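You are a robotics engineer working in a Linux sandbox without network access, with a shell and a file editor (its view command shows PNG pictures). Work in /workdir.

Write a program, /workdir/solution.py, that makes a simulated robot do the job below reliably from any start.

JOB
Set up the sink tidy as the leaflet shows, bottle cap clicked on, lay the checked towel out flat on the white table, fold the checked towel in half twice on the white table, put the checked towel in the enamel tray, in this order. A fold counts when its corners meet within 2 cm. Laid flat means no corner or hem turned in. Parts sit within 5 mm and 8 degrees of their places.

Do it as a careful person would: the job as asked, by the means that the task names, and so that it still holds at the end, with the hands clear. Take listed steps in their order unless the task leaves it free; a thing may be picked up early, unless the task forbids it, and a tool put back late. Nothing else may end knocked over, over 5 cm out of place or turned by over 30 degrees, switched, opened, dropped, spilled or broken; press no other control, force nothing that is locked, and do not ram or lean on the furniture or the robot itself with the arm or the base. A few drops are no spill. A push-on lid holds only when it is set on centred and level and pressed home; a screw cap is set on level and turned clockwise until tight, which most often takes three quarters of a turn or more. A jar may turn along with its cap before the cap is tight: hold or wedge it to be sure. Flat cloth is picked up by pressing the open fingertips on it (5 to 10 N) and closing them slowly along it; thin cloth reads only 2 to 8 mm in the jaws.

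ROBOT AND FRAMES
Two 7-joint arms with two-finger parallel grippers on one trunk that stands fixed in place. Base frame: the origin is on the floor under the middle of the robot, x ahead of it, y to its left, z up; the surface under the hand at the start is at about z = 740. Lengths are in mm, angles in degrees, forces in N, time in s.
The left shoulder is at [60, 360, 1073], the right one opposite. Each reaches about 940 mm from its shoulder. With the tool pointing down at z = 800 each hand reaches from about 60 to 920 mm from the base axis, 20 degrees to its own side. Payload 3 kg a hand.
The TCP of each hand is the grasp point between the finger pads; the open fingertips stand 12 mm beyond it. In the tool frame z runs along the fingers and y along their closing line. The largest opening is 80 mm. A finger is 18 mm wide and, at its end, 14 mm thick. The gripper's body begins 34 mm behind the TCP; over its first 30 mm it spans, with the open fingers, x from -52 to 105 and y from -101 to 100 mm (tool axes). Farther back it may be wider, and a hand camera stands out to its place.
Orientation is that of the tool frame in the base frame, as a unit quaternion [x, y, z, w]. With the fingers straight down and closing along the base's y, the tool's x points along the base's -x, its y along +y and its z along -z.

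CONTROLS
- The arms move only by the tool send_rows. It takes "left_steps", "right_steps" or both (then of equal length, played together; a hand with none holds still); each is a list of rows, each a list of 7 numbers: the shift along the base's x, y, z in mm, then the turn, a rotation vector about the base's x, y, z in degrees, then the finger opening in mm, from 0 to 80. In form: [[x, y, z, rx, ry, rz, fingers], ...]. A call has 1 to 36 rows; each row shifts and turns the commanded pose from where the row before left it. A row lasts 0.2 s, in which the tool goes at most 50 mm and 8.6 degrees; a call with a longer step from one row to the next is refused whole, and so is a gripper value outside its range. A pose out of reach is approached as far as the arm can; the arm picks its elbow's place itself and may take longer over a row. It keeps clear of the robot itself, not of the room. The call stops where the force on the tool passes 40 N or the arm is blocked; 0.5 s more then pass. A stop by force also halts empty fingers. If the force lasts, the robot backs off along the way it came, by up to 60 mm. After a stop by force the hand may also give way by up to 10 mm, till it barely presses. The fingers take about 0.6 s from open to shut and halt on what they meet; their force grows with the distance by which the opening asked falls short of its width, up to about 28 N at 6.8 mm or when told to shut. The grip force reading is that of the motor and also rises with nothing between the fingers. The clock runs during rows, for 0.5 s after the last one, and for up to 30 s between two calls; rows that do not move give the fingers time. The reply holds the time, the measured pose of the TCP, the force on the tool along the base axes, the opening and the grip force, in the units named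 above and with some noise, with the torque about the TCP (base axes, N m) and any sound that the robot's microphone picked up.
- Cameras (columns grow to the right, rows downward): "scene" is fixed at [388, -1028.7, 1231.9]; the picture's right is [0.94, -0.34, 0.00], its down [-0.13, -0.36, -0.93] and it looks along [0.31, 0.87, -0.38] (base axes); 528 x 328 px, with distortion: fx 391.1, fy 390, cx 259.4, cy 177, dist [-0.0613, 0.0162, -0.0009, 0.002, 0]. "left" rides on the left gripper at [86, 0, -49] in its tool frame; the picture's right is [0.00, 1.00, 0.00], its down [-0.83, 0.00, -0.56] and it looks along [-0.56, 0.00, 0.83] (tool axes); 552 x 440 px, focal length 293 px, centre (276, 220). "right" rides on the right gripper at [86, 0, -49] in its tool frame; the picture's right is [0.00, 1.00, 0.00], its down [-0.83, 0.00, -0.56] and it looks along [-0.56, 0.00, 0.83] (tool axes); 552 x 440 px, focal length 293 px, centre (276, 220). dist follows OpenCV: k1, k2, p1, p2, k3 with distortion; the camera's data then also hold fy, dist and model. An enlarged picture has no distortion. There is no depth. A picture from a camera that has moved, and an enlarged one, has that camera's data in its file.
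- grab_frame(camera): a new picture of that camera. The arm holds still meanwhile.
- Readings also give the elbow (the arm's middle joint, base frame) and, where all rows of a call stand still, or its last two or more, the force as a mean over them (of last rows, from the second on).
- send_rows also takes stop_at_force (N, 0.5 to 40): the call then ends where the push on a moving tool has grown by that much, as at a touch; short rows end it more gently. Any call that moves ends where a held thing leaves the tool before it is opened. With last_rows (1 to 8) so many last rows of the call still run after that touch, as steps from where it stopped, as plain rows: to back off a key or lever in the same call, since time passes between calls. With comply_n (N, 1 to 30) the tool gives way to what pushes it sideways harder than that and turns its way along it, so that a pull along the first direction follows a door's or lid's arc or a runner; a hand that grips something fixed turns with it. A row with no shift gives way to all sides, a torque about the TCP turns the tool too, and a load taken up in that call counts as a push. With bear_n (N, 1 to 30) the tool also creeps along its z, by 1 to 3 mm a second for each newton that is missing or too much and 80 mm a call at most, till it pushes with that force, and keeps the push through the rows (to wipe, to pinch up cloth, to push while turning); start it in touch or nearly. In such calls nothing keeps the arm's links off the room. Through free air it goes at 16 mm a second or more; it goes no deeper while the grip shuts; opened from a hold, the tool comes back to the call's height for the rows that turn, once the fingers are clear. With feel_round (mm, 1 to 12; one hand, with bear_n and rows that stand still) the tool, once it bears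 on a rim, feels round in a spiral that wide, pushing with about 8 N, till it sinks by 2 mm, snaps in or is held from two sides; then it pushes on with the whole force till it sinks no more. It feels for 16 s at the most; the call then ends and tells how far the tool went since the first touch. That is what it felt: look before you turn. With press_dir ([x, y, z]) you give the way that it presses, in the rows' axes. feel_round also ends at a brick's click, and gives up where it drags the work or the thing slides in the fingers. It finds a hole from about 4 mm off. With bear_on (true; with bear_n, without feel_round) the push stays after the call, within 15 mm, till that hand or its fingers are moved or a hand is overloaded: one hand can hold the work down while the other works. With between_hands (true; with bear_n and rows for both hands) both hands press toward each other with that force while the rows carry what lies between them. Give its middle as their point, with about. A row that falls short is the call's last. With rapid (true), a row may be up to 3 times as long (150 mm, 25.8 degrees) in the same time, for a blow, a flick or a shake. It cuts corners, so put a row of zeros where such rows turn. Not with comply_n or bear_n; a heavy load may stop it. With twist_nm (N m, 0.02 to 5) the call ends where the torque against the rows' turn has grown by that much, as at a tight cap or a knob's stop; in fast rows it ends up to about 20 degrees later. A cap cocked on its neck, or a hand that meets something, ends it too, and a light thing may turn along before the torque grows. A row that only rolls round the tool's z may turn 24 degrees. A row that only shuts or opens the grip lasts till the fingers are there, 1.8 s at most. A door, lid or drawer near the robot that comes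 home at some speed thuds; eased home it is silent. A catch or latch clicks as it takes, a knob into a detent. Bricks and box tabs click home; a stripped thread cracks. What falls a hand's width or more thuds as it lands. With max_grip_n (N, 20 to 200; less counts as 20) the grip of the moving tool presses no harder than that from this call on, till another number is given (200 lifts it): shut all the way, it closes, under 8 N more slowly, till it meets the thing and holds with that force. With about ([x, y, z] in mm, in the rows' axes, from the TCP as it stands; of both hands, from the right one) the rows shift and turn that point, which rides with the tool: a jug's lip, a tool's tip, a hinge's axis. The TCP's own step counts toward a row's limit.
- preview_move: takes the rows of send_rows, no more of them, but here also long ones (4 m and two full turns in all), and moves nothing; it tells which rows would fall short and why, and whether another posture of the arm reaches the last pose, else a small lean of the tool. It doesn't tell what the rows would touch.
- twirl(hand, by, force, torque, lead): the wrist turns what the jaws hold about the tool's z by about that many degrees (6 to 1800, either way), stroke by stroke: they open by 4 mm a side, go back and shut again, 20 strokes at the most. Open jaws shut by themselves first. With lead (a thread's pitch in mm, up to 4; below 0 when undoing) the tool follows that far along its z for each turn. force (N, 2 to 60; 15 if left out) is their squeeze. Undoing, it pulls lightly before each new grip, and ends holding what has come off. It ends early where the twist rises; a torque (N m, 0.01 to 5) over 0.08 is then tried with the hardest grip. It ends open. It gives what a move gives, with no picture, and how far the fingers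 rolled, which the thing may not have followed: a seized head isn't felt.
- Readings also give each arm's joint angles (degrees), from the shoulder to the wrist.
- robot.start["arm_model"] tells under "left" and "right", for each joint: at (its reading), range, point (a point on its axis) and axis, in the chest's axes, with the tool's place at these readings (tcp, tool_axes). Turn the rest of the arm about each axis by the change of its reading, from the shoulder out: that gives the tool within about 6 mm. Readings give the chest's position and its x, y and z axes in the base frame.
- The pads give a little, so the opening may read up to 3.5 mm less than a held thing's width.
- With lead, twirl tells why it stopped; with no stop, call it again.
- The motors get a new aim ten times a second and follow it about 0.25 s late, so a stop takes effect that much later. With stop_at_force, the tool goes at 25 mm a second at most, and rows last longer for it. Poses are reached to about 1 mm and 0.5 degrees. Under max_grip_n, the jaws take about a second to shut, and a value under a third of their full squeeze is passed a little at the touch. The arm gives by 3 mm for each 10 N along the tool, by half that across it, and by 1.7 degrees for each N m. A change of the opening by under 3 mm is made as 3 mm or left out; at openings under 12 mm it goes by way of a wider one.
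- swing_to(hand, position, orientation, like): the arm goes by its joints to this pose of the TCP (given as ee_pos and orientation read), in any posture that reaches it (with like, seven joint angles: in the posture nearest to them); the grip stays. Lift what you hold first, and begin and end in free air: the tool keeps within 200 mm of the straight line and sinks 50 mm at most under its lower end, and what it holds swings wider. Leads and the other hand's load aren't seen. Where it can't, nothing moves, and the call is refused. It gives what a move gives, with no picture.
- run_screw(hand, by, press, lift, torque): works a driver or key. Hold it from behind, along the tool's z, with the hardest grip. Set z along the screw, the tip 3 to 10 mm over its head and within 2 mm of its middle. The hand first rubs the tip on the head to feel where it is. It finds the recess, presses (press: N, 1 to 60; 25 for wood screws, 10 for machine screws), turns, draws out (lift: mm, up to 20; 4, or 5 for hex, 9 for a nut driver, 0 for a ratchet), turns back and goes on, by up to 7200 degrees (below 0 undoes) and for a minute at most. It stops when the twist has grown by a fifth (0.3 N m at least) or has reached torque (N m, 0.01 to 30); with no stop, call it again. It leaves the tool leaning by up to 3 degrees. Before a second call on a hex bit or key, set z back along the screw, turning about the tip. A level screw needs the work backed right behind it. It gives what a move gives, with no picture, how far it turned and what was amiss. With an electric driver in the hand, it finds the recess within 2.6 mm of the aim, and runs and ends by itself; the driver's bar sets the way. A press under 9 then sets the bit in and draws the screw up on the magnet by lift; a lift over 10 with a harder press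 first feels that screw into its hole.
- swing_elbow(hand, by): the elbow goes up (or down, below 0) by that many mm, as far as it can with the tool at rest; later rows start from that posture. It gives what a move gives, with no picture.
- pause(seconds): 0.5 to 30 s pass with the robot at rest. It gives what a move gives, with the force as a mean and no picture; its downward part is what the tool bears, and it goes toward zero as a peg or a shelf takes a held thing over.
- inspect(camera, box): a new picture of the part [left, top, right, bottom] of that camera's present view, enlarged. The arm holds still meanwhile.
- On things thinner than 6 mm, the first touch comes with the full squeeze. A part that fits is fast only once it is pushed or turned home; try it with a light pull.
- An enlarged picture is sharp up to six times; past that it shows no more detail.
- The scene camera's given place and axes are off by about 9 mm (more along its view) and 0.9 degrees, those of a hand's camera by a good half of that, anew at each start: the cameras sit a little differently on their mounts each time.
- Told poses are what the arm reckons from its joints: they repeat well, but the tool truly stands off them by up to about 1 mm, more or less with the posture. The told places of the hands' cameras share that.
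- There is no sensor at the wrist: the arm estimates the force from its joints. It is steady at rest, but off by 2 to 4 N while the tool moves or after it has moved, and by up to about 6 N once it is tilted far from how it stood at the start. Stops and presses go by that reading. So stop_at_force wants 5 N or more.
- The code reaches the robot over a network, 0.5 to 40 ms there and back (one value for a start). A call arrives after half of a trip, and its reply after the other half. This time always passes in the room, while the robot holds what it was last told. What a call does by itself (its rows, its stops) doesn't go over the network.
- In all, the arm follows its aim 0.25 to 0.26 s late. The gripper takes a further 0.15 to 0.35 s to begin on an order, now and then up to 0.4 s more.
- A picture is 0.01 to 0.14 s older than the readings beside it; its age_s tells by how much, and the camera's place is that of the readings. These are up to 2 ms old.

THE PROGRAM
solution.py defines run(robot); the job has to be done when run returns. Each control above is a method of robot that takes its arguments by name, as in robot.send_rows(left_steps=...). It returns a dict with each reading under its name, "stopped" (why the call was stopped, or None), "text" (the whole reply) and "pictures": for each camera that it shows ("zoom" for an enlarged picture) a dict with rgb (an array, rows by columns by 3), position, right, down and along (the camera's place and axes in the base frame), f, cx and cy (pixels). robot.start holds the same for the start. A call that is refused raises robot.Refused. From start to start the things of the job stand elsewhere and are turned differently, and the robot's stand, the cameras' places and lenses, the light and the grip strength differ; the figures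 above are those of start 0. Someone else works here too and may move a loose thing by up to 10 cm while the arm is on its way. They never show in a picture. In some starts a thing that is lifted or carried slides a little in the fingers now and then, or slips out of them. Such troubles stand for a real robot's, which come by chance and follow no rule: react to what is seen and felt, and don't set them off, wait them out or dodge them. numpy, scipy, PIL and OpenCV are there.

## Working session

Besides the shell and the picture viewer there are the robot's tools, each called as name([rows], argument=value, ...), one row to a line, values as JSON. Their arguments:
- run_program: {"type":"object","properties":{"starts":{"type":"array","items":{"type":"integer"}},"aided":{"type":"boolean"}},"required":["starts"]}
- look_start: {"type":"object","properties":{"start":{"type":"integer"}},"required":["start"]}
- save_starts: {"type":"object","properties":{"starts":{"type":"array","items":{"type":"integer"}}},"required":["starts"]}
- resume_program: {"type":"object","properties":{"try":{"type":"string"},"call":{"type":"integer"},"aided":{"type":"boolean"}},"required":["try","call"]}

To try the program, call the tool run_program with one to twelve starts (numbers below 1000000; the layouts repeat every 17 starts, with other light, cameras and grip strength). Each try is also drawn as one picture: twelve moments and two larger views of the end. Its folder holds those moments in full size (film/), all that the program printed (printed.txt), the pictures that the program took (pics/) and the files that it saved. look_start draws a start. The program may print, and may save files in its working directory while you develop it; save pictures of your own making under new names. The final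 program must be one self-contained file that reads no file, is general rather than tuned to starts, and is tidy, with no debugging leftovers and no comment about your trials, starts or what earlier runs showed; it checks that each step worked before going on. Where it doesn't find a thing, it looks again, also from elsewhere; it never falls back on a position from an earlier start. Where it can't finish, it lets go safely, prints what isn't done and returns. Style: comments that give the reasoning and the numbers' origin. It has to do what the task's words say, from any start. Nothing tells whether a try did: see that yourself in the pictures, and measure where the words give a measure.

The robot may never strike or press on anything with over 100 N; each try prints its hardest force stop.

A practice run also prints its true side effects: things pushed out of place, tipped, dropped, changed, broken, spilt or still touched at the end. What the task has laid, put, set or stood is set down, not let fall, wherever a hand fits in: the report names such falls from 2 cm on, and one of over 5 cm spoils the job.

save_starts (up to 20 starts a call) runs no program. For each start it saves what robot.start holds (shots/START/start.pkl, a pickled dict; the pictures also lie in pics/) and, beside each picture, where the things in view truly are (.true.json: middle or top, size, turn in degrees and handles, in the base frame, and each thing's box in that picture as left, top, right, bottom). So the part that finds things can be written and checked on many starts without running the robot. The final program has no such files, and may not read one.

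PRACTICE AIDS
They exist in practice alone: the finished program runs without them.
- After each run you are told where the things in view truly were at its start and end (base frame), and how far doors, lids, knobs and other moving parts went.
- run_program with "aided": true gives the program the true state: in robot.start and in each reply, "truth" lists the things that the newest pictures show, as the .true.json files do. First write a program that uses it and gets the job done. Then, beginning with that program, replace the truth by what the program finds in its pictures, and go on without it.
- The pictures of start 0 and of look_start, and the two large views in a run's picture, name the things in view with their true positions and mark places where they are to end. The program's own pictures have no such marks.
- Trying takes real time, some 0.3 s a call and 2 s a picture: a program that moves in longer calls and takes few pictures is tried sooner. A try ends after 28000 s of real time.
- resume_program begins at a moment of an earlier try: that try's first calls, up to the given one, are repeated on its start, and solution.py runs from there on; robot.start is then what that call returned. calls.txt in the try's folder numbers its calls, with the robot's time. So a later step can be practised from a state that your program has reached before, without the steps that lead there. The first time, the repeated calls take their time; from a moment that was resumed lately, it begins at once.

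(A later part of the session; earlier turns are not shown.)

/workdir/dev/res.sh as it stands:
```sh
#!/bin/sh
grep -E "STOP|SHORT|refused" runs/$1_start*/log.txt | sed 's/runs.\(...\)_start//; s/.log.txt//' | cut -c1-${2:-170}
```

run_program(starts=[1,4,7,12,13,15,0,9,6,3,10,8], aided=true)

```text
start 1: the program ran to its end; ended at 216 s after 133 calls; force stops 0; side effects: none; picture: runs/034_start1/film.png
truly, at the start (base frame, mm): sink tidy middle [646.0, -353.0, 756.0], turned 104.0 degrees; dish sponge middle [804.0, -208.0, 769.0], turned 76.0 degrees; brush cup middle [484.0, -126.0, 773.0], turned 142.0 degrees; pot brush middle [471.0, -431.0, 790.0], turned -110.0 degrees; soap bottle middle [797.0, -317.0, 797.0], turned 29.0 degrees; bottle cap middle [691.0, -201.0, 753.0], turned 121.0 degrees; checked towel middle [659.0, 128.0, 753.0], its own corners [[506.0, 11.0, 741.0], [832.0, 25.0, 741.0], [812.0, 240.0, 743.0], [484.0, 232.0, 741.0]], 39% lying open; white table top [775.0, 70.0, 740.0], turned 90.0 degrees; towel tray top [650.0, 488.0, 744.0], turned -78.0 degrees; enamel tray middle [650.0, 488.0, 754.0], turned -78.0 degrees
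truly, at the end (base frame, mm): sink tidy middle [646.0, -353.0, 756.0], turned 104.0 degrees; dish sponge middle [804.0, -208.0, 769.0], turned 76.0 degrees; brush cup middle [484.0, -126.0, 773.0], turned 142.0 degrees; pot brush middle [471.0, -431.0, 790.0], turned -110.0 degrees; soap bottle middle [797.0, -317.0, 797.0], turned 29.0 degrees; bottle cap middle [691.0, -201.0, 753.0], turned 121.0 degrees; checked towel middle [644.0, 260.0, 742.0], its own corners [[483.0, -10.0, 741.0], [793.0, 13.0, 741.0], [812.0, 518.0, 741.0], [464.0, 499.0, 741.0]], 94% lying open; white table top [775.0, 70.0, 740.0], turned 90.0 degrees; towel tray top [651.0, 707.0, 744.0], turned -78.0 degrees; enamel tray middle [651.0, 707.0, 754.0], turned -78.0 degrees; sink tidy leaflet middle [997.0, -199.0, 873.0], turned -86.0 degrees
near 75 flat 0.94 z772 a167 [509, 311, 505, 349] [ 26. -14.]; miss corner; miss corner; miss corner; GAVE UP miss corner

start 4: the program ran to its end; ended at 82 s after 47 calls; force stops 0; side effects: red towel is still touched; picture: runs/034_start4/film.png
truly, at the start (base frame, mm): sink tidy middle [568.0, -382.0, 756.0], turned -89.0 degrees; dish sponge middle [447.0, -419.0, 769.0], turned 113.0 degrees; brush cup middle [608.0, -208.0, 773.0], turned 59.0 degrees; pot brush middle [591.0, -505.0, 790.0], turned 111.0 degrees; soap bottle middle [777.0, -445.0, 797.0], turned -57.0 degrees; bottle cap middle [786.0, -341.0, 753.0], turned 35.0 degrees; checked towel middle [617.0, 6.0, 753.0], its own corners [[466.0, -114.0, 741.0], [791.0, -97.0, 741.0], [768.0, 119.0, 743.0], [440.0, 108.0, 741.0]], 40% lying open; white table top [775.0, 20.0, 740.0], turned 90.0 degrees; towel tray top [621.0, 330.0, 744.0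], turned -92.0 degrees; enamel tray middle [621.0, 330.0, 754.0], turned -92.0 degrees
truly, at the end (base frame, mm): sink tidy middle [568.0, -382.0, 756.0], turned -89.0 degrees; dish sponge middle [447.0, -419.0, 769.0], turned 113.0 degrees; brush cup middle [608.0, -208.0, 773.0], turned 59.0 degrees; pot brush middle [591.0, -505.0, 790.0], turned 111.0 degrees; soap bottle middle [777.0, -445.0, 797.0], turned -57.0 degrees; bottle cap middle [786.0, -341.0, 753.0], turned 35.0 degrees; checked towel middle [554.0, 161.0, 972.0], its own corners [[500.0, -53.0, 814.0], [572.0, -23.0, 1097.0], [576.0, 412.0, 1112.0], [544.0, 381.0, 804.0]], 11% lying open; white table top [775.0, 20.0, 740.0], turned 90.0 degrees; towel tray top [622.0, 600.0, 744.0], turned -92.0 degrees; enamel tray middle [622.0, 600.0, 754.0], turned -92.0 degrees
GAVE UP stretch

start 7: the program ran to its end; ended at 79 s after 44 calls; force stops 0; side effects: red towel is still touched; picture: runs/034_start7/film.png
truly, at the start (base frame, mm): sink tidy middle [502.0, -379.0, 756.0], turned -31.0 degrees; dish sponge middle [674.0, -426.0, 769.0], turned 11.0 degrees; brush cup middle [532.0, -203.0, 773.0], turned -119.0 degrees; pot brush middle [433.0, -514.0, 790.0], turned 130.0 degrees; soap bottle middle [699.0, -209.0, 797.0], turned -104.0 degrees; bottle cap middle [743.0, -335.0, 753.0], turned -171.0 degrees; checked towel middle [579.0, 33.0, 753.0], its own corners [[400.0, -35.0, 741.0], [715.0, -116.0, 741.0], [758.0, 95.0, 746.0], [443.0, 183.0, 741.0]], 39% lying open; white table top [725.0, 20.0, 740.0], turned 90.0 degrees; towel tray top [568.0, 336.0, 744.0], turned -77.0 degrees; enamel tray middle [568.0, 336.0, 754.0], turned -77.0 degrees
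truly, at the end (base frame, mm): sink tidy middle [502.0, -379.0, 756.0], turned -31.0 degrees; dish sponge middle [674.0, -426.0, 769.0], turned 11.0 degrees; brush cup middle [532.0, -203.0, 773.0], turned -119.0 degrees; pot brush middle [433.0, -514.0, 790.0], turned 130.0 degrees; soap bottle middle [699.0, -209.0, 797.0], turned -104.0 degrees; bottle cap middle [743.0, -335.0, 753.0], turned -171.0 degrees; checked towel middle [554.0, 171.0, 984.0], its own corners [[547.0, -54.0, 822.0], [559.0, -22.0, 1076.0], [582.0, 413.0, 1107.0], [557.0, 382.0, 816.0]], 12% lying open; white table top [725.0, 20.0, 740.0], turned 90.0 degrees; towel tray top [569.0, 633.0, 744.0], turned -77.0 degrees; enamel tray middle [569.0, 633.0, 754.0], turned -77.0 degrees
GAVE UP stretch

start 12: the program ran to its end; ended at 279 s after 146 calls; force stops 1, the hardest at 40 N; side effects: none; picture: runs/034_start12/film.png
truly, at the start (base frame, mm): sink tidy middle [569.0, -488.0, 756.0], turned 111.0 degrees; dish sponge middle [574.0, -193.0, 769.0], turned 39.0 degrees; brush cup middle [502.0, -340.0, 773.0], turned 87.0 degrees; pot brush middle [410.0, -201.0, 790.0], turned -48.0 degrees; soap bottle middle [622.0, -300.0, 797.0], turned -16.0 degrees; bottle cap middle [409.0, -362.0, 753.0], turned 29.0 degrees; checked towel middle [635.0, 89.0, 753.0], its own corners [[447.0, 47.0, 741.0], [748.0, -78.0, 741.0], [820.0, 126.0, 743.0], [520.0, 257.0, 741.0]], 40% lying open; white table top [725.0, 20.0, 740.0], turned 90.0 degrees; towel tray top [602.0, 428.0, 744.0], turned -72.0 degrees; enamel tray middle [602.0, 428.0, 754.0], turned -72.0 degrees
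truly, at the end (base frame, mm): sink tidy middle [569.0, -488.0, 756.0], turned 111.0 degrees; dish sponge middle [574.0, -193.0, 769.0], turned 39.0 degrees; brush cup middle [502.0, -340.0, 773.0], turned 87.0 degrees; pot brush middle [410.0, -201.0, 790.0], turned -48.0 degrees; soap bottle middle [622.0, -300.0, 797.0], turned -16.0 degrees; bottle cap middle [409.0, -362.0, 753.0], turned 29.0 degrees; checked towel middle [533.0, 314.0, 749.0], its own corners [[425.0, 212.0, 745.0], [401.0, 251.0, 747.0], [396.0, 257.0, 746.0], [420.0, 225.0, 745.0]], 28% lying open; white table top [725.0, 20.0, 740.0], turned 90.0 degrees; towel tray top [529.0, 308.0, 744.0], turned -88.0 degrees; enamel tray middle [529.0, 308.0, 754.0], turned -88.0 degrees
flat 1.0 z749 a177 [511, 351, 509, 347] [31. -3.]; hang1 [1. 2. 0. 1.] 
FOLD1 (-5.5, 5.5) 50 [-4 10] [1 5] 0.51 z757
w 3.0 3.9 hang2 [ 16  -6 -14   2] [ 0. 19. 26. 19.] FOLD2 20 80 0 56 [[14, -18], [-6, 4], [-10, 33], [2, -20]] 0.26 z773 a43
regrip 2 (55, 76, -1, 9) [4.2, 7.8] 60 carried 54 LOADED 54 [[14, -25], [-9, 15], [-14, 21], [9, -12]] 0.28 z771 a48

start 13: the program ran to its end; ended at 88 s after 50 calls; force stops 0; side effects: red towel is still touched; picture: runs/034_start13/film.png
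truly, at the start (base frame, mm): sink tidy middle [422.0, -391.0, 756.0], turned -86.0 degrees; dish sponge middle [534.0, -273.0, 769.0], turned -12.0 degrees; brush cup middle [565.0, -406.0, 773.0], turned 86.0 degrees; pot brush middle [330.0, -244.0, 790.0], turned -163.0 degrees; soap bottle middle [418.0, -130.0, 797.0], turned 108.0 degrees; bottle cap middle [294.0, -412.0, 753.0], turned -124.0 degrees; checked towel middle [533.0, 79.0, 753.0], its own corners [[353.0, 10.0, 741.0], [668.0, -71.0, 741.0], [711.0, 141.0, 742.0], [395.0, 227.0, 741.0]], 39% lying open; white table top [625.0, 70.0, 740.0], turned 90.0 degrees; towel tray top [564.0, 404.0, 744.0], turned -69.0 degrees; enamel tray middle [564.0, 404.0, 754.0], turned -69.0 degrees; sink tidy leaflet middle [820.0, -266.0, 873.0], turned -98.0 degrees
truly, at the end (base frame, mm): sink tidy middle [422.0, -391.0, 756.0], turned -86.0 degrees; dish sponge middle [534.0, -273.0, 769.0], turned -12.0 degrees; brush cup middle [565.0, -406.0, 773.0], turned 86.0 degrees; pot brush middle [330.0, -244.0, 790.0], turned -163.0 degrees; soap bottle middle [418.0, -130.0, 797.0], turned 108.0 degrees; bottle cap middle [294.0, -412.0, 753.0], turned -124.0 degrees; checked towel middle [553.0, 244.0, 975.0], its own corners [[592.0, 75.0, 773.0], [588.0, 69.0, 1058.0], [584.0, 461.0, 1102.0], [540.0, 449.0, 822.0]], 12% lying open; white table top [625.0, 70.0, 740.0], turned 90.0 degrees; towel tray top [565.0, 721.0, 744.0], turned -69.0 degrees
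GAVE UP stretch

start 15: the program ran to its end; ended at 125 s after 76 calls; force stops 0; side effects: red towel is still touched; picture: runs/034_start15/film.png
truly, at the start (base frame, mm): sink tidy middle [461.0, -420.0, 756.0], turned -55.0 degrees; dish sponge middle [648.0, -459.0, 769.0], turned 70.0 degrees; brush cup middle [460.0, -197.0, 773.0], turned -39.0 degrees; pot brush middle [680.0, -266.0, 790.0], turned 75.0 degrees; soap bottle middle [771.0, -427.0, 797.0], turned -33.0 degrees; bottle cap middle [616.0, -207.0, 753.0], turned 78.0 degrees; checked towel middle [589.0, 123.0, 753.0], its own corners [[475.0, -31.0, 741.0], [784.0, 72.0, 741.0], [708.0, 272.0, 743.0], [391.0, 177.0, 741.0]], 39% lying open; white table top [725.0, 70.0, 740.0], turned 90.0 degrees; towel tray top [685.0, 453.0, 744.0], turned -88.0 degrees; enamel tray middle [685.0, 453.0, 754.0], turned -88.0 degrees
truly, at the end (base frame, mm): sink tidy middle [461.0, -420.0, 756.0], turned -55.0 degrees; dish sponge middle [648.0, -459.0, 769.0], turned 70.0 degrees; brush cup middle [460.0, -197.0, 773.0], turned -39.0 degrees; pot brush middle [680.0, -266.0, 790.0], turned 75.0 degrees; soap bottle middle [771.0, -427.0, 797.0], turned -33.0 degrees; bottle cap middle [616.0, -207.0, 753.0], turned 78.0 degrees; checked towel middle [551.0, 174.0, 976.0], its own corners [[590.0, 44.0, 791.0], [568.0, -34.0, 1016.0], [568.0, 411.0, 1092.0], [573.0, 369.0, 813.0]], 13% lying open; white table top [725.0, 70.0, 740.0], turned 90.0 degrees; towel tray top [685.0, 612.0, 744.0], turned -88.0 degrees
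near 20 miss corner; GAVE UP stretch

start 0: the program ran to its end; ended at 201 s after 118 calls; force stops 0; side effects: none; picture: runs/034_start0/film.png
truly, at the start (base frame, mm): sink tidy middle [501.0, -283.0, 756.0], turned 154.0 degrees; dish sponge middle [700.0, -323.0, 769.0], turned -46.0 degrees; brush cup middle [405.0, -141.0, 773.0], turned -103.0 degrees; pot brush middle [437.0, -440.0, 790.0], turned 97.0 degrees; soap bottle middle [525.0, -425.0, 797.0], turned -146.0 degrees; bottle cap middle [484.0, -151.0, 753.0], turned 22.0 degrees; checked towel middle [543.0, 118.0, 753.0], its own corners [[408.0, -19.0, 741.0], [729.0, 38.0, 741.0], [683.0, 244.0, 741.0], [356.0, 197.0, 741.0]], 39% lying open; white table top [675.0, 70.0, 740.0], turned 90.0 degrees; towel tray top [580.0, 492.0, 744.0], turned -73.0 degrees; sink tidy leaflet middle [865.0, -258.0, 873.0], turned -86.0 degrees; enamel tray middle [580.0, 492.0, 754.0], turned -73.0 degrees
truly, at the end (base frame, mm): sink tidy middle [501.0, -283.0, 756.0], turned 154.0 degrees; dish sponge middle [700.0, -323.0, 769.0], turned -46.0 degrees; brush cup middle [405.0, -141.0, 773.0], turned -103.0 degrees; pot brush middle [437.0, -440.0, 790.0], turned 97.0 degrees; soap bottle middle [525.0, -425.0, 797.0], turned -146.0 degrees; bottle cap middle [484.0, -151.0, 753.0], turned 22.0 degrees; checked towel middle [578.0, 236.0, 741.0], its own corners [[418.0, -37.0, 741.0], [706.0, 23.0, 743.0], [730.0, 502.0, 741.0], [385.0, 466.0, 741.0]], 98% lying open; white table top [675.0, 70.0, 740.0], turned 90.0 degrees; towel tray top [580.0, 703.0, 744.0], turned -73.0 degrees; enamel tray middle [580.0, 703.0, 754.0], turned -73.0 degrees
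flat 0.98 z749 a178 [507, 348, 505, 347] [ 19. -16.]; flat 0.98 z756 a176 [504, 294, 480, 347] [  3. -16.]; GAVE UP not flat

start 9: the program ran to its end; ended at 93 s after 55 calls; force stops 0; side effects: red towel is still touched; picture: runs/034_start9/film.png
truly, at the start (base frame, mm): sink tidy middle [607.0, -199.0, 756.0], turned 22.0 degrees; dish sponge middle [711.0, -361.0, 769.0], turned 92.0 degrees; brush cup middle [454.0, -204.0, 773.0], turned 21.0 degrees; pot brush middle [613.0, -357.0, 790.0], turned 174.0 degrees; soap bottle middle [570.0, -459.0, 797.0], turned 115.0 degrees; bottle cap middle [339.0, -458.0, 753.0], turned 97.0 degrees; checked towel middle [565.0, 65.0, 753.0], its own corners [[374.0, 39.0, 741.0], [664.0, -111.0, 741.0], [754.0, 87.0, 743.0], [465.0, 242.0, 741.0]], 39% lying open; white table top [675.0, 20.0, 740.0], turned 90.0 degrees; towel tray top [630.0, 354.0, 744.0], turned -98.0 degrees; sink tidy leaflet middle [891.0, -318.0, 873.0], turned -80.0 degrees; enamel tray middle [630.0, 354.0, 754.0], turned -98.0 degrees
truly, at the end (base frame, mm): sink tidy middle [607.0, -199.0, 756.0], turned 22.0 degrees; dish sponge middle [711.0, -361.0, 769.0], turned 92.0 degrees; brush cup middle [454.0, -204.0, 773.0], turned 21.0 degrees; pot brush middle [613.0, -357.0, 790.0], turned 174.0 degrees; soap bottle middle [570.0, -459.0, 797.0], turned 115.0 degrees; bottle cap middle [339.0, -458.0, 753.0], turned 97.0 degrees; checked towel middle [555.0, 217.0, 986.0], its own corners [[540.0, -2.0, 822.0], [570.0, 41.0, 1076.0], [570.0, 457.0, 1093.0], [570.0, 430.0, 826.0]], 12% lying open; white table top [675.0, 20.0, 740.0], turned 90.0 degrees; towel tray top [630.0, 674.0, 744.0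], turned -98.0 degrees; enamel tray middle [630.0, 674.0, 754.0], turned -98.0 degrees
miss corner; GAVE UP stretch

start 6: the program ran to its end; ended at 198 s after 105 calls; force stops 0; side effects: none; picture: runs/034_start6/film.png
truly, at the start (base frame, mm): sink tidy middle [513.0, -355.0, 756.0], turned 58.0 degrees; dish sponge middle [580.0, -150.0, 769.0], turned -112.0 degrees; brush cup middle [467.0, -193.0, 773.0], turned 142.0 degrees; pot brush middle [305.0, -273.0, 790.0], turned 16.0 degrees; soap bottle middle [678.0, -315.0, 797.0], turned 2.0 degrees; bottle cap middle [367.0, -187.0, 753.0], turned -106.0 degrees; checked towel middle [499.0, 157.0, 751.0], its own corners [[341.0, 42.0, 741.0], [667.0, 41.0, 741.0], [658.0, 255.0, 741.0], [327.0, 261.0, 741.0]], 43% lying open; white table top [625.0, 70.0, 740.0], turned 90.0 degrees; towel tray top [478.0, 461.0, 744.0], turned -69.0 degrees; sink tidy leaflet middle [842.0, -181.0, 873.0], turned -84.0 degrees; enamel tray middle [478.0, 461.0, 754.0], turned -69.0 degrees
truly, at the end (base frame, mm): sink tidy middle [513.0, -355.0, 756.0], turned 58.0 degrees; dish sponge middle [580.0, -150.0, 769.0], turned -112.0 degrees; brush cup middle [467.0, -193.0, 773.0], turned 142.0 degrees; pot brush middle [305.0, -273.0, 790.0], turned 16.0 degrees; soap bottle middle [678.0, -315.0, 797.0], turned 2.0 degrees; bottle cap middle [367.0, -187.0, 753.0], turned -106.0 degrees; checked towel middle [583.0, 257.0, 742.0], its own corners [[415.0, -8.0, 741.0], [761.0, 12.0, 741.0], [744.0, 444.0, 741.0], [401.0, 442.0, 741.0]], 89% lying open; white table top [625.0, 70.0, 740.0], turned 90.0 degrees; towel tray top [478.0, 702.0, 744.0], turned -69.0 degrees; enamel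 tray middle [478.0, 702.0, 754.0], turned -69.0 degrees
flat 0.91 z769 a161 [438, 352, 475, 339] [ 22. -15.]; flat 0.89 z770 a160 [450, 347, 432, 343] [ 23. -22.]; GAVE UP not flat

start 3: the program ran to its end; ended at 213 s after 135 calls; force stops 1, the hardest at 40 N; side effects: none; picture: runs/034_start3/film.png
truly, at the start (base frame, mm): sink tidy middle [547.0, -189.0, 756.0], turned -180.0 degrees; dish sponge middle [768.0, -227.0, 769.0], turned 130.0 degrees; brush cup middle [463.0, -427.0, 773.0], turned 123.0 degrees; pot brush middle [809.0, -451.0, 790.0], turned 165.0 degrees; soap bottle middle [595.0, -325.0, 797.0], turned 81.0 degrees; bottle cap middle [475.0, -540.0, 753.0], turned -65.0 degrees; checked towel middle [700.0, 41.0, 753.0], its own corners [[542.0, -70.0, 741.0], [868.0, -70.0, 741.0], [861.0, 141.0, 743.0], [530.0, 152.0, 741.0]], 39% lying open; white table top [775.0, 20.0, 740.0], turned 90.0 degrees; towel tray top [685.0, 376.0, 744.0], turned -90.0 degrees; enamel tray middle [685.0, 376.0, 754.0], turned -90.0 degrees
truly, at the end (base frame, mm): sink tidy middle [547.0, -189.0, 756.0], turned -180.0 degrees; dish sponge middle [768.0, -227.0, 769.0], turned 130.0 degrees; brush cup middle [463.0, -427.0, 773.0], turned 123.0 degrees; pot brush middle [809.0, -451.0, 790.0], turned 165.0 degrees; soap bottle middle [595.0, -325.0, 797.0], turned 81.0 degrees; bottle cap middle [475.0, -540.0, 753.0], turned -65.0 degrees; checked towel middle [640.0, 219.0, 741.0], its own corners [[464.0, -46.0, 741.0], [807.0, -28.0, 741.0], [807.0, 474.0, 747.0], [460.0, 466.0, 741.0]], 100% lying open; white table top [775.0, 20.0, 740.0], turned 90.0 degrees; towel tray top [684.0, 639.0, 744.0],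 turned -90.0 degrees; enamel tray middle [684.0, 639.0, 754.0], turned -90.0 degrees; sink tidy leaflet middle [1004.0, -308.0, 873.0], turned -93.0 degrees
near 100 flat 1.0 z752 a176 [512, 343, 502, 347] [ 22. -14.]; miss corner; miss corner; miss corner; GAVE UP miss corner

start 10: the program ran to its end; ended at 211 s after 134 calls; force stops 0; side effects: none; picture: runs/034_start10/film.png
truly, at the start (base frame, mm): sink tidy middle [581.0, -275.0, 756.0], turned 75.0 degrees; dish sponge middle [733.0, -298.0, 769.0], turned -147.0 degrees; brush cup middle [833.0, -188.0, 773.0], turned 158.0 degrees; pot brush middle [667.0, -513.0, 790.0], turned 166.0 degrees; soap bottle middle [564.0, -446.0, 797.0], turned -83.0 degrees; bottle cap middle [598.0, -522.0, 753.0], turned 57.0 degrees; checked towel middle [678.0, 27.0, 753.0], its own corners [[527.0, -92.0, 741.0], [852.0, -75.0, 741.0], [831.0, 138.0, 742.0], [501.0, 128.0, 741.0]], 40% lying open; white table top [825.0, 20.0, 740.0], turned 90.0 degrees; towel tray top [690.0, 390.0, 744.0], turned -78.0 degrees; enamel tray middle [690.0, 390.0, 754.0], turned -78.0 degrees
truly, at the end (base frame, mm): sink tidy middle [581.0, -275.0, 756.0], turned 75.0 degrees; dish sponge middle [733.0, -298.0, 769.0], turned -147.0 degrees; brush cup middle [833.0, -188.0, 773.0], turned 158.0 degrees; pot brush middle [667.0, -513.0, 790.0], turned 166.0 degrees; soap bottle middle [564.0, -446.0, 797.0], turned -83.0 degrees; bottle cap middle [598.0, -522.0, 753.0], turned 57.0 degrees; checked towel middle [681.0, 203.0, 741.0], its own corners [[499.0, -57.0, 741.0], [847.0, -54.0, 741.0], [856.0, 451.0, 750.0], [509.0, 455.0, 741.0]], 100% lying open; white table top [825.0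, 20.0, 740.0], turned 90.0 degrees; towel tray top [690.0, 646.0, 744.0], turned -78.0 degrees; enamel tray middle [690.0, 646.0, 754.0], turned -78.0 degrees; sink tidy leaflet middle [1070.0, -190.0, 873.0], turned -93.0 degrees
near 60 flat 1.0 z755 a178 [512, 348, 505, 347] [16. -8.]; miss corner; miss corner; miss corner; GAVE UP miss corner

start 8: the program ran to its end; ended at 239 s after 122 calls; force stops 1, the hardest at 40 N; side effects: none; picture: runs/034_start8/film.png
truly, at the start (base frame, mm): sink tidy middle [617.0, -421.0, 756.0], turned -65.0 degrees; dish sponge middle [449.0, -502.0, 769.0], turned -77.0 degrees; brush cup middle [755.0, -194.0, 773.0], turned 9.0 degrees; pot brush middle [554.0, -262.0, 790.0], turned 135.0 degrees; soap bottle middle [860.0, -477.0, 797.0], turned -78.0 degrees; bottle cap middle [667.0, -173.0, 753.0], turned -171.0 degrees; checked towel middle [640.0, 93.0, 753.0], its own corners [[465.0, 13.0, 741.0], [785.0, -46.0, 741.0], [815.0, 166.0, 743.0], [493.0, 235.0, 741.0]], 39% lying open; white table top [775.0, 20.0, 740.0], turned 90.0 degrees; towel tray top [657.0, 356.0, 744.0], turned -101.0 degrees; enamel tray middle [657.0, 356.0, 754.0], turned -101.0 degrees
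truly, at the end (base frame, mm): sink tidy middle [617.0, -421.0, 756.0], turned -65.0 degrees; dish sponge middle [449.0, -502.0, 769.0], turned -77.0 degrees; brush cup middle [755.0, -194.0, 773.0], turned 9.0 degrees; pot brush middle [554.0, -262.0, 790.0], turned 135.0 degrees; soap bottle middle [860.0, -477.0, 797.0], turned -78.0 degrees; bottle cap middle [667.0, -173.0, 753.0], turned -171.0 degrees; checked towel middle [581.0, 83.0, 744.0], its own corners [[456.0, 7.0, 741.0], [500.0, -10.0, 741.0], [442.0, 34.0, 741.0], [457.0, -5.0, 741.0]], 28% lying open; towel tray top [657.0, 660.0, 744.0], turned -101.0 degrees; enamel tray middle [657.0, 660.0, 754.0], turned -101.0 degrees
near 25 flat 1.0 z748 a187 [511, 351, 508, 348] [23.  4.]; hang1 [15. 31.  0. 13.] 
FOLD1 (-5.5, 5.5) 50 [-5 -9] [-32 -11] 0.53 z756
w 3.4 3.4 hang2 [  2  12 -15   2] [36.  0. 37. 28.] FOLD2 45 80 -8 73 [[-8, 0], [36, -16], [-22, 28], [-7, -12]] 0.28 z768 a49
```

```bash
cd /workdir; dev/res.sh 034 150
```

```text
1:   SHORT [769.0, 84.0, 790.0, 91.0, 0.0, 0.0] ['right hand 2 (row 2: the arm is stretched; short by 16.0 mm and 2.0 degrees)']
1:   SHORT [769.0, 84.0, 754.0, 91.0, 0.0, -0.0] ['right hand 1 (row 1: the arm is stretched; short by 7.0 mm and 0.0 degrees)']
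1:   SHORT [765.0, 89.0, 790.0, 91.0, 0.0, 0.0] ['right hand 1 (row 1: the arm is stretched; short by 28.0 mm and 2.0 degrees)']
1:   SHORT [765.0, 89.0, 755.0, 91.0, 0.0, -0.0] ['right hand 2 (row 2: the arm is stretched; short by 12.0 mm and 1.0 degrees)']
1:   SHORT [760.0, 95.0, 790.0, 91.0, 0.0, 0.0] ['right hand 1 (row 1: the arm is stretched; short by 41.0 mm and 2.0 degrees)']
1:   SHORT [760.0, 95.0, 755.0, 91.0, -0.0, 0.0] ['right hand 3 (row 3: the arm is stretched; short by 12.0 mm and 0.0 degrees)']
1:   SHORT [760.0, 79.0, 964.0, 91.0, -3.0, -5.0] ['right hand 2 (row 2: the arm is stretched; short by 11.0 mm and 0.0 degrees)']
10:   SHORT [790.0, -27.0, 753.0, 98.0, 0.0, 0.0] ['right hand 1 (row 1: the arm is stretched; short by 3.0 mm and 0.0 degrees)']
10:   SHORT [825.0, 20.0, 790.0, 88.0, 0.0, 0.0] ['right hand 2 (row 2: the arm is stretched; short by 19.0 mm and 3.0 degrees)']
10:   SHORT [825.0, 20.0, 754.0, 88.0, 0.0, -0.0] ['right hand 1 (row 1: the arm is stretched; short by 7.0 mm and 1.0 degrees)']
10:   SHORT [820.0, 25.0, 790.0, 88.0, 0.0, 0.0] ['right hand 1 (row 1: the arm is stretched; short by 41.0 mm and 4.0 degrees)']
10:   SHORT [820.0, 25.0, 755.0, 88.0, 0.0, 0.0] ['right hand 1 (row 1: the arm is stretched; short by 3.0 mm and 0.0 degrees)']
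10:   SHORT [820.0, 17.0, 975.0, 88.0, -6.0, -11.0] ['right hand 2 (row 2: the arm is stretched; short by 20.0 mm and 0.0 degrees)']
10:   SHORT [816.0, 31.0, 790.0, 88.0, 0.0, 0.0] ['right hand 1 (row 1: the arm is stretched; short by 31.0 mm and 3.0 degrees)']
10:   SHORT [816.0, 31.0, 754.0, 88.0, -0.0, 0.0] ['right hand 2 (row 2: the arm is stretched; short by 12.0 mm and 1.0 degrees)']
10:   SHORT [816.0, 17.0, 989.0, 88.0, -6.0, -10.0] ['right hand 2 (row 2: the arm is stretched; short by 20.0 mm and 0.0 degrees)']
12:   unwind refused left it found no way there; nothing moved
12:   STOP stopped in row 4 (right hand): the force on the tool passed its limit at 40 N (the reading [[529.0, 392.0, 757.0, -90.0, 0.0, 0.0], [529.0,
12:   unwind refused left it found no way there; nothing moved
12:   SHORT [436.0, -133.0, 950.0, -0.0, 0.0, 0.0] ['left hand 17 (row 17: joint 1 at its end (1 is at the shoulder); short by 23.0 mm and 0.0 degrees
12:   unwind refused left it found no way there; nothing moved
13:   unwind refused left it found no way there; nothing moved
15:   SHORT [732.0, 90.0, 790.0, 105.0, 0.0, 0.0] ['right hand 4 (row 4: the arm is stretched; short by 13.0 mm and 0.0 degrees)']
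15:   SHORT [732.0, 90.0, 755.0, 105.0, 0.0, -0.0] ['right hand 3 (row 3: the arm is stretched; short by 11.0 mm and 0.0 degrees)']
15:   SHORT [725.0, 93.0, 754.0, 105.0, 0.0, 0.0] ['right hand 3 (row 3: the arm is stretched; short by 12.0 mm and 0.0 degrees)']
3:   unwind refused left it found no way there; nothing moved
3:   STOP stopped in row 4 (right hand): the force on the tool passed its limit at 40 N (the reading [[622.0, 402.0, 757.0, -90.0, 0.0, 0.0], [622.0, 
3:   SHORT [785.0, 46.0, 790.0, 90.0, 0.0, 0.0] ['right hand 2 (row 2: the arm is stretched; short by 24.0 mm and 3.0 degrees)']
3:   SHORT [785.0, 46.0, 754.0, 90.0, -0.0, -0.0] ['right hand 2 (row 2: the arm is stretched; short by 11.0 mm and 1.0 degrees)']
3:   SHORT [780.0, 51.0, 790.0, 90.0, 0.0, 0.0] ['right hand 1 (row 1: the arm is stretched; short by 29.0 mm and 2.0 degrees)']
3:   SHORT [780.0, 51.0, 755.0, 90.0, 0.0, 0.0] ['right hand 2 (row 2: the arm is stretched; short by 12.0 mm and 1.0 degrees)']
3:   SHORT [776.0, 57.0, 790.0, 90.0, 0.0, 0.0] ['right hand 1 (row 1: the arm is stretched; short by 44.0 mm and 2.0 degrees)']
3:   SHORT [776.0, 57.0, 755.0, 90.0, -0.0, 0.0] ['right hand 4 (row 4: the arm is stretched; short by 11.0 mm and 0.0 degrees)']
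3:   SHORT [776.0, 45.0, 960.0, 90.0, -2.0, -4.0] ['right hand 2 (row 2: the arm is stretched; short by 10.0 mm and 0.0 degrees)']
8:   SHORT [781.0, 8.0, 752.0, 19.0, 0.0, 0.0] ['right hand 7 (row 7: the arm is stretched; short by 4.0 mm and 0.0 degrees)']
8:   STOP stopped in row 4 (left hand): the force on the tool passed its limit at 40 N (the readings [[546.0, 413.0, 754.0, -90.0, 0.0, -0.0], [545.0,
8:   unwind refused left it found no way there; nothing moved
8:   unwind refused left it found no way there; nothing moved
```

```bash
cd /workdir; ls; ls src dev; cat src/a_head.py src/b_rig.py
```

```text
__pycache__
dev
pics
runs
shots
solution.py
src
start0
tmp
dev:
base.py
clear.py
e1.py
e2.py
e3.py
e4.py
e5.py
e6.py
e7.py
e8.py
e9.py
f1.py
f2.py
f3.py
f4.py
g1.py
h0.py
h1.py
h2.py
h3.py
k0.py
k1.py
k2.py
k3.py
k4.py
last.sh
layouts.py
lib.py
m0.py
m1.py
mk.sh
mont.py
p1.py
p2.py
pk.py
pm.py
q1.py
r.py
res.sh

src:
a_head.py
b_rig.py
c1_shapes.py
c2_view.py
c4_cloth.py
d_plan.py
z_dbg.py
import cv2
import numpy as np
from scipy import ndimage
from scipy.optimize import least_squares
from scipy.spatial.transform import Rotation

TABLE = 740.0
HANDS = ('left', 'right')
SHOULDER = {'left': np.array([60.0, 360.0]), 'right': np.array([60.0, -360.0])}
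SHOULDER_HEIGHT = 1073.0
FINGERS_DOWN = Rotation.from_quat([0, 1, 0, 0])
CAMERA_AT = np.array([86.0, 0.0, -49.0])
CAMERA_AXES = np.array([[0, 1, 0], [-0.8255, 0, -0.5644], [-0.5644, 0, 0.8255]]).T  # right, down, along


class GiveUp(Exception):
    """A step could not be done."""


def heading(degrees):
    return np.array([np.cos(np.radians(degrees)), np.sin(np.radians(degrees))])


def bearing(vector):
    return np.degrees(np.arctan2(vector[1], vector[0]))


def wrap(angle, middle=0.0, period=360.0):
    """The angle, changed by whole periods to lie nearest to middle."""
    return (angle - middle + period / 2) % period - period / 2 + middle


def unit(vector):
    return vector / np.linalg.norm(vector)


def pose(xy, z, yaw, pitch=0.0, roll=0.0):
    return np.array([xy[0], xy[1], z, yaw, pitch, roll], float)


def attitude(at):
    return Rotation.from_euler('ZYX', at[3:], degrees=True) * FINGERS_DOWN


class Rig:
    """The robot, with the newest readings and the pose each hand was last told."""

    def __init__(self, robot):
        self.robot = robot
        self.state = dict(robot.start)
        self.aim = {hand: self.measured(hand) for hand in HANDS}
        self.grip = {hand: min(80.0, self.width(hand)) for hand in HANDS}

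    def call(self, name, **arguments):
        reply = getattr(self.robot, name)(**arguments)
        self.state.update(reply)
        return reply

    def measured(self, hand):
        at = np.array(self.state[hand + '_ee_pos'], float)
        turn = Rotation.from_quat(self.state[hand + '_orientation']) * FINGERS_DOWN.inv()
        yaw, pitch, roll = turn.as_euler('ZYX', degrees=True)
        return pose(at, at[2], wrap(yaw, middle_yaw(hand, at)), pitch, roll)

    def force(self, hand):
        return np.array(self.state[hand + '_wrist_force'], float)

    def width(self, hand):
        return self.state[hand + '_grip_width']

    def rows(self, legs):
        """Rows along straight legs; a leg is a dict of goals by hand, with its step in mm a row."""
        hands = [hand for hand in HANDS if any(hand in leg for leg in legs)]
        at = {hand: self.aim[hand] for hand in hands}
        rows = {hand: [] for hand in hands}
        for leg in legs:
            way = {hand: leg.get(hand, at[hand]) - at[hand] for hand in hands}
            count = max(max(np.linalg.norm(w[:3]) / leg.get('step', 45), np.abs(w[3:]).sum() / 8.2, 1)
                        for w in way.values())
            count = int(np.ceil(count))
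            for hand in hands:
                for _ in range(count):
                    goal = at[hand] + way[hand] / count
                    turn = (attitude(goal) * attitude(at[hand]).inv()).as_rotvec(degrees=True)
                    rows[hand].append([float(v) for v in (*(goal - at[hand])[:3], *turn, self.grip[hand])])
                    at[hand] = goal
        for hand in hands:  # the arm follows late, and is to be at rest when the call returns
            rows[hand].append([0.0] * 6 + [self.grip[hand]])
        return rows, at

    def move(self, *legs, **options):
        """Runs the legs; returns why the motion was stopped, or None."""
        rows, goals = self.rows(legs)
        stopped = None
        for first in range(0, len(next(iter(rows.values()))), 36):
            steps = {hand + '_steps': rows[hand][first:first + 36] for hand in rows}
            reply = self.call('send_rows', **steps, **options)
            stopped = reply['stopped']
            if 'short' in reply['text']: log('   SHORT', np.round(goals[hand_ := list(goals)[-1]]).tolist(), [l[:10] + l[62:150] for l in reply['text'].split('\n') if 'short' in l])
            if stopped:
                if 'as was asked' not in stopped: log('   STOP', stopped[:90], np.round([self.measured(h) for h in goals]).tolist())
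                break
        for hand, goal in goals.items():
            reached = np.linalg.norm(self.measured(hand)[:3] - goal[:3]) < 6
            self.aim[hand] = goal if reached and not stopped else self.measured(hand)
        return stopped

    def go(self, hand, goal, step=45, **options):
        return self.move({hand: goal, 'step': step}, **options)

    def shift(self, hands, by, step=45, **options):
        leg = {hand: self.aim[hand] + np.r_[by, 0, 0, 0] for hand in hands}
        return self.move({**leg, 'step': step}, **options)

    def unwind(self, hand):
        """Long runs of rows let the elbow drift sideways, toward the joints' stops; this sets it upright."""
        at = self.aim[hand]
        joints, upright = np.array(self.state[hand + '_joint angles']), upright_joints(hand, at)
        if np.abs(joints - upright)[[0, 2]].max() > 22:
            try:
                self.call('swing_to', hand=hand, position=at[:3].tolist(), orientation=attitude(at).as_quat().tolist(),
                          like=upright.tolist())
            except self.robot.Refused as e:
                log('   unwind refused', hand, str(e)[:200])

    def jaws(self, hands, openings, **options):
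        """One row for each opening, with the hands at rest."""
        steps = {hand + '_steps': [[0.0] * 6 + [float(w)] for w in openings] for hand in hands}
        self.grip.update({hand: float(openings[-1]) for hand in hands})
        return self.call('send_rows', **steps, **options)['stopped']


def middle_yaw(hand, xy):
    """The yaw at the middle of the last joint's range (-209 to 119 degrees)."""
    return bearing(xy[:2] - SHOULDER[hand]) + (45 if hand == 'right' else -45)


def wrist_of(hand, at):
    """The wrist from the shoulder. By the arm model it lies 210 mm behind the TCP and 88 mm to the near side."""
    axis = attitude(at).apply([0, 0, 1])
    arm = at[:3] - 210 * axis - np.r_[SHOULDER[hand], SHOULDER_HEIGHT]
    return arm - 88 * unit(arm - (arm @ axis) * axis)


def upright_joints(hand, at):
    """Roughly the joint angles for a pose with the elbow on top; the links are 327 and 393 mm long."""
    wrist = wrist_of(hand, at)
    span = np.clip(np.linalg.norm(wrist), 220, 715)
    shoulder = (np.degrees(np.arccos(wrist[2] / np.linalg.norm(wrist)))
                - np.degrees(np.arccos((327 ** 2 + span ** 2 - 393 ** 2) / (2 * 327 * span))) - 14.6)
    elbow = 26.8 + np.degrees(np.arccos((span ** 2 - 327 ** 2 - 393 ** 2) / (2 * 327 * 393)))
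    lean = at[4] * np.cos(np.radians(at[3] - bearing(wrist)))
    mirror = 1 if hand == 'right' else -1
    return np.array([mirror * bearing(wrist), shoulder, 0, elbow, 0, 180 - shoulder - elbow + lean,
                     mirror * (bearing(wrist) - at[3])])
```

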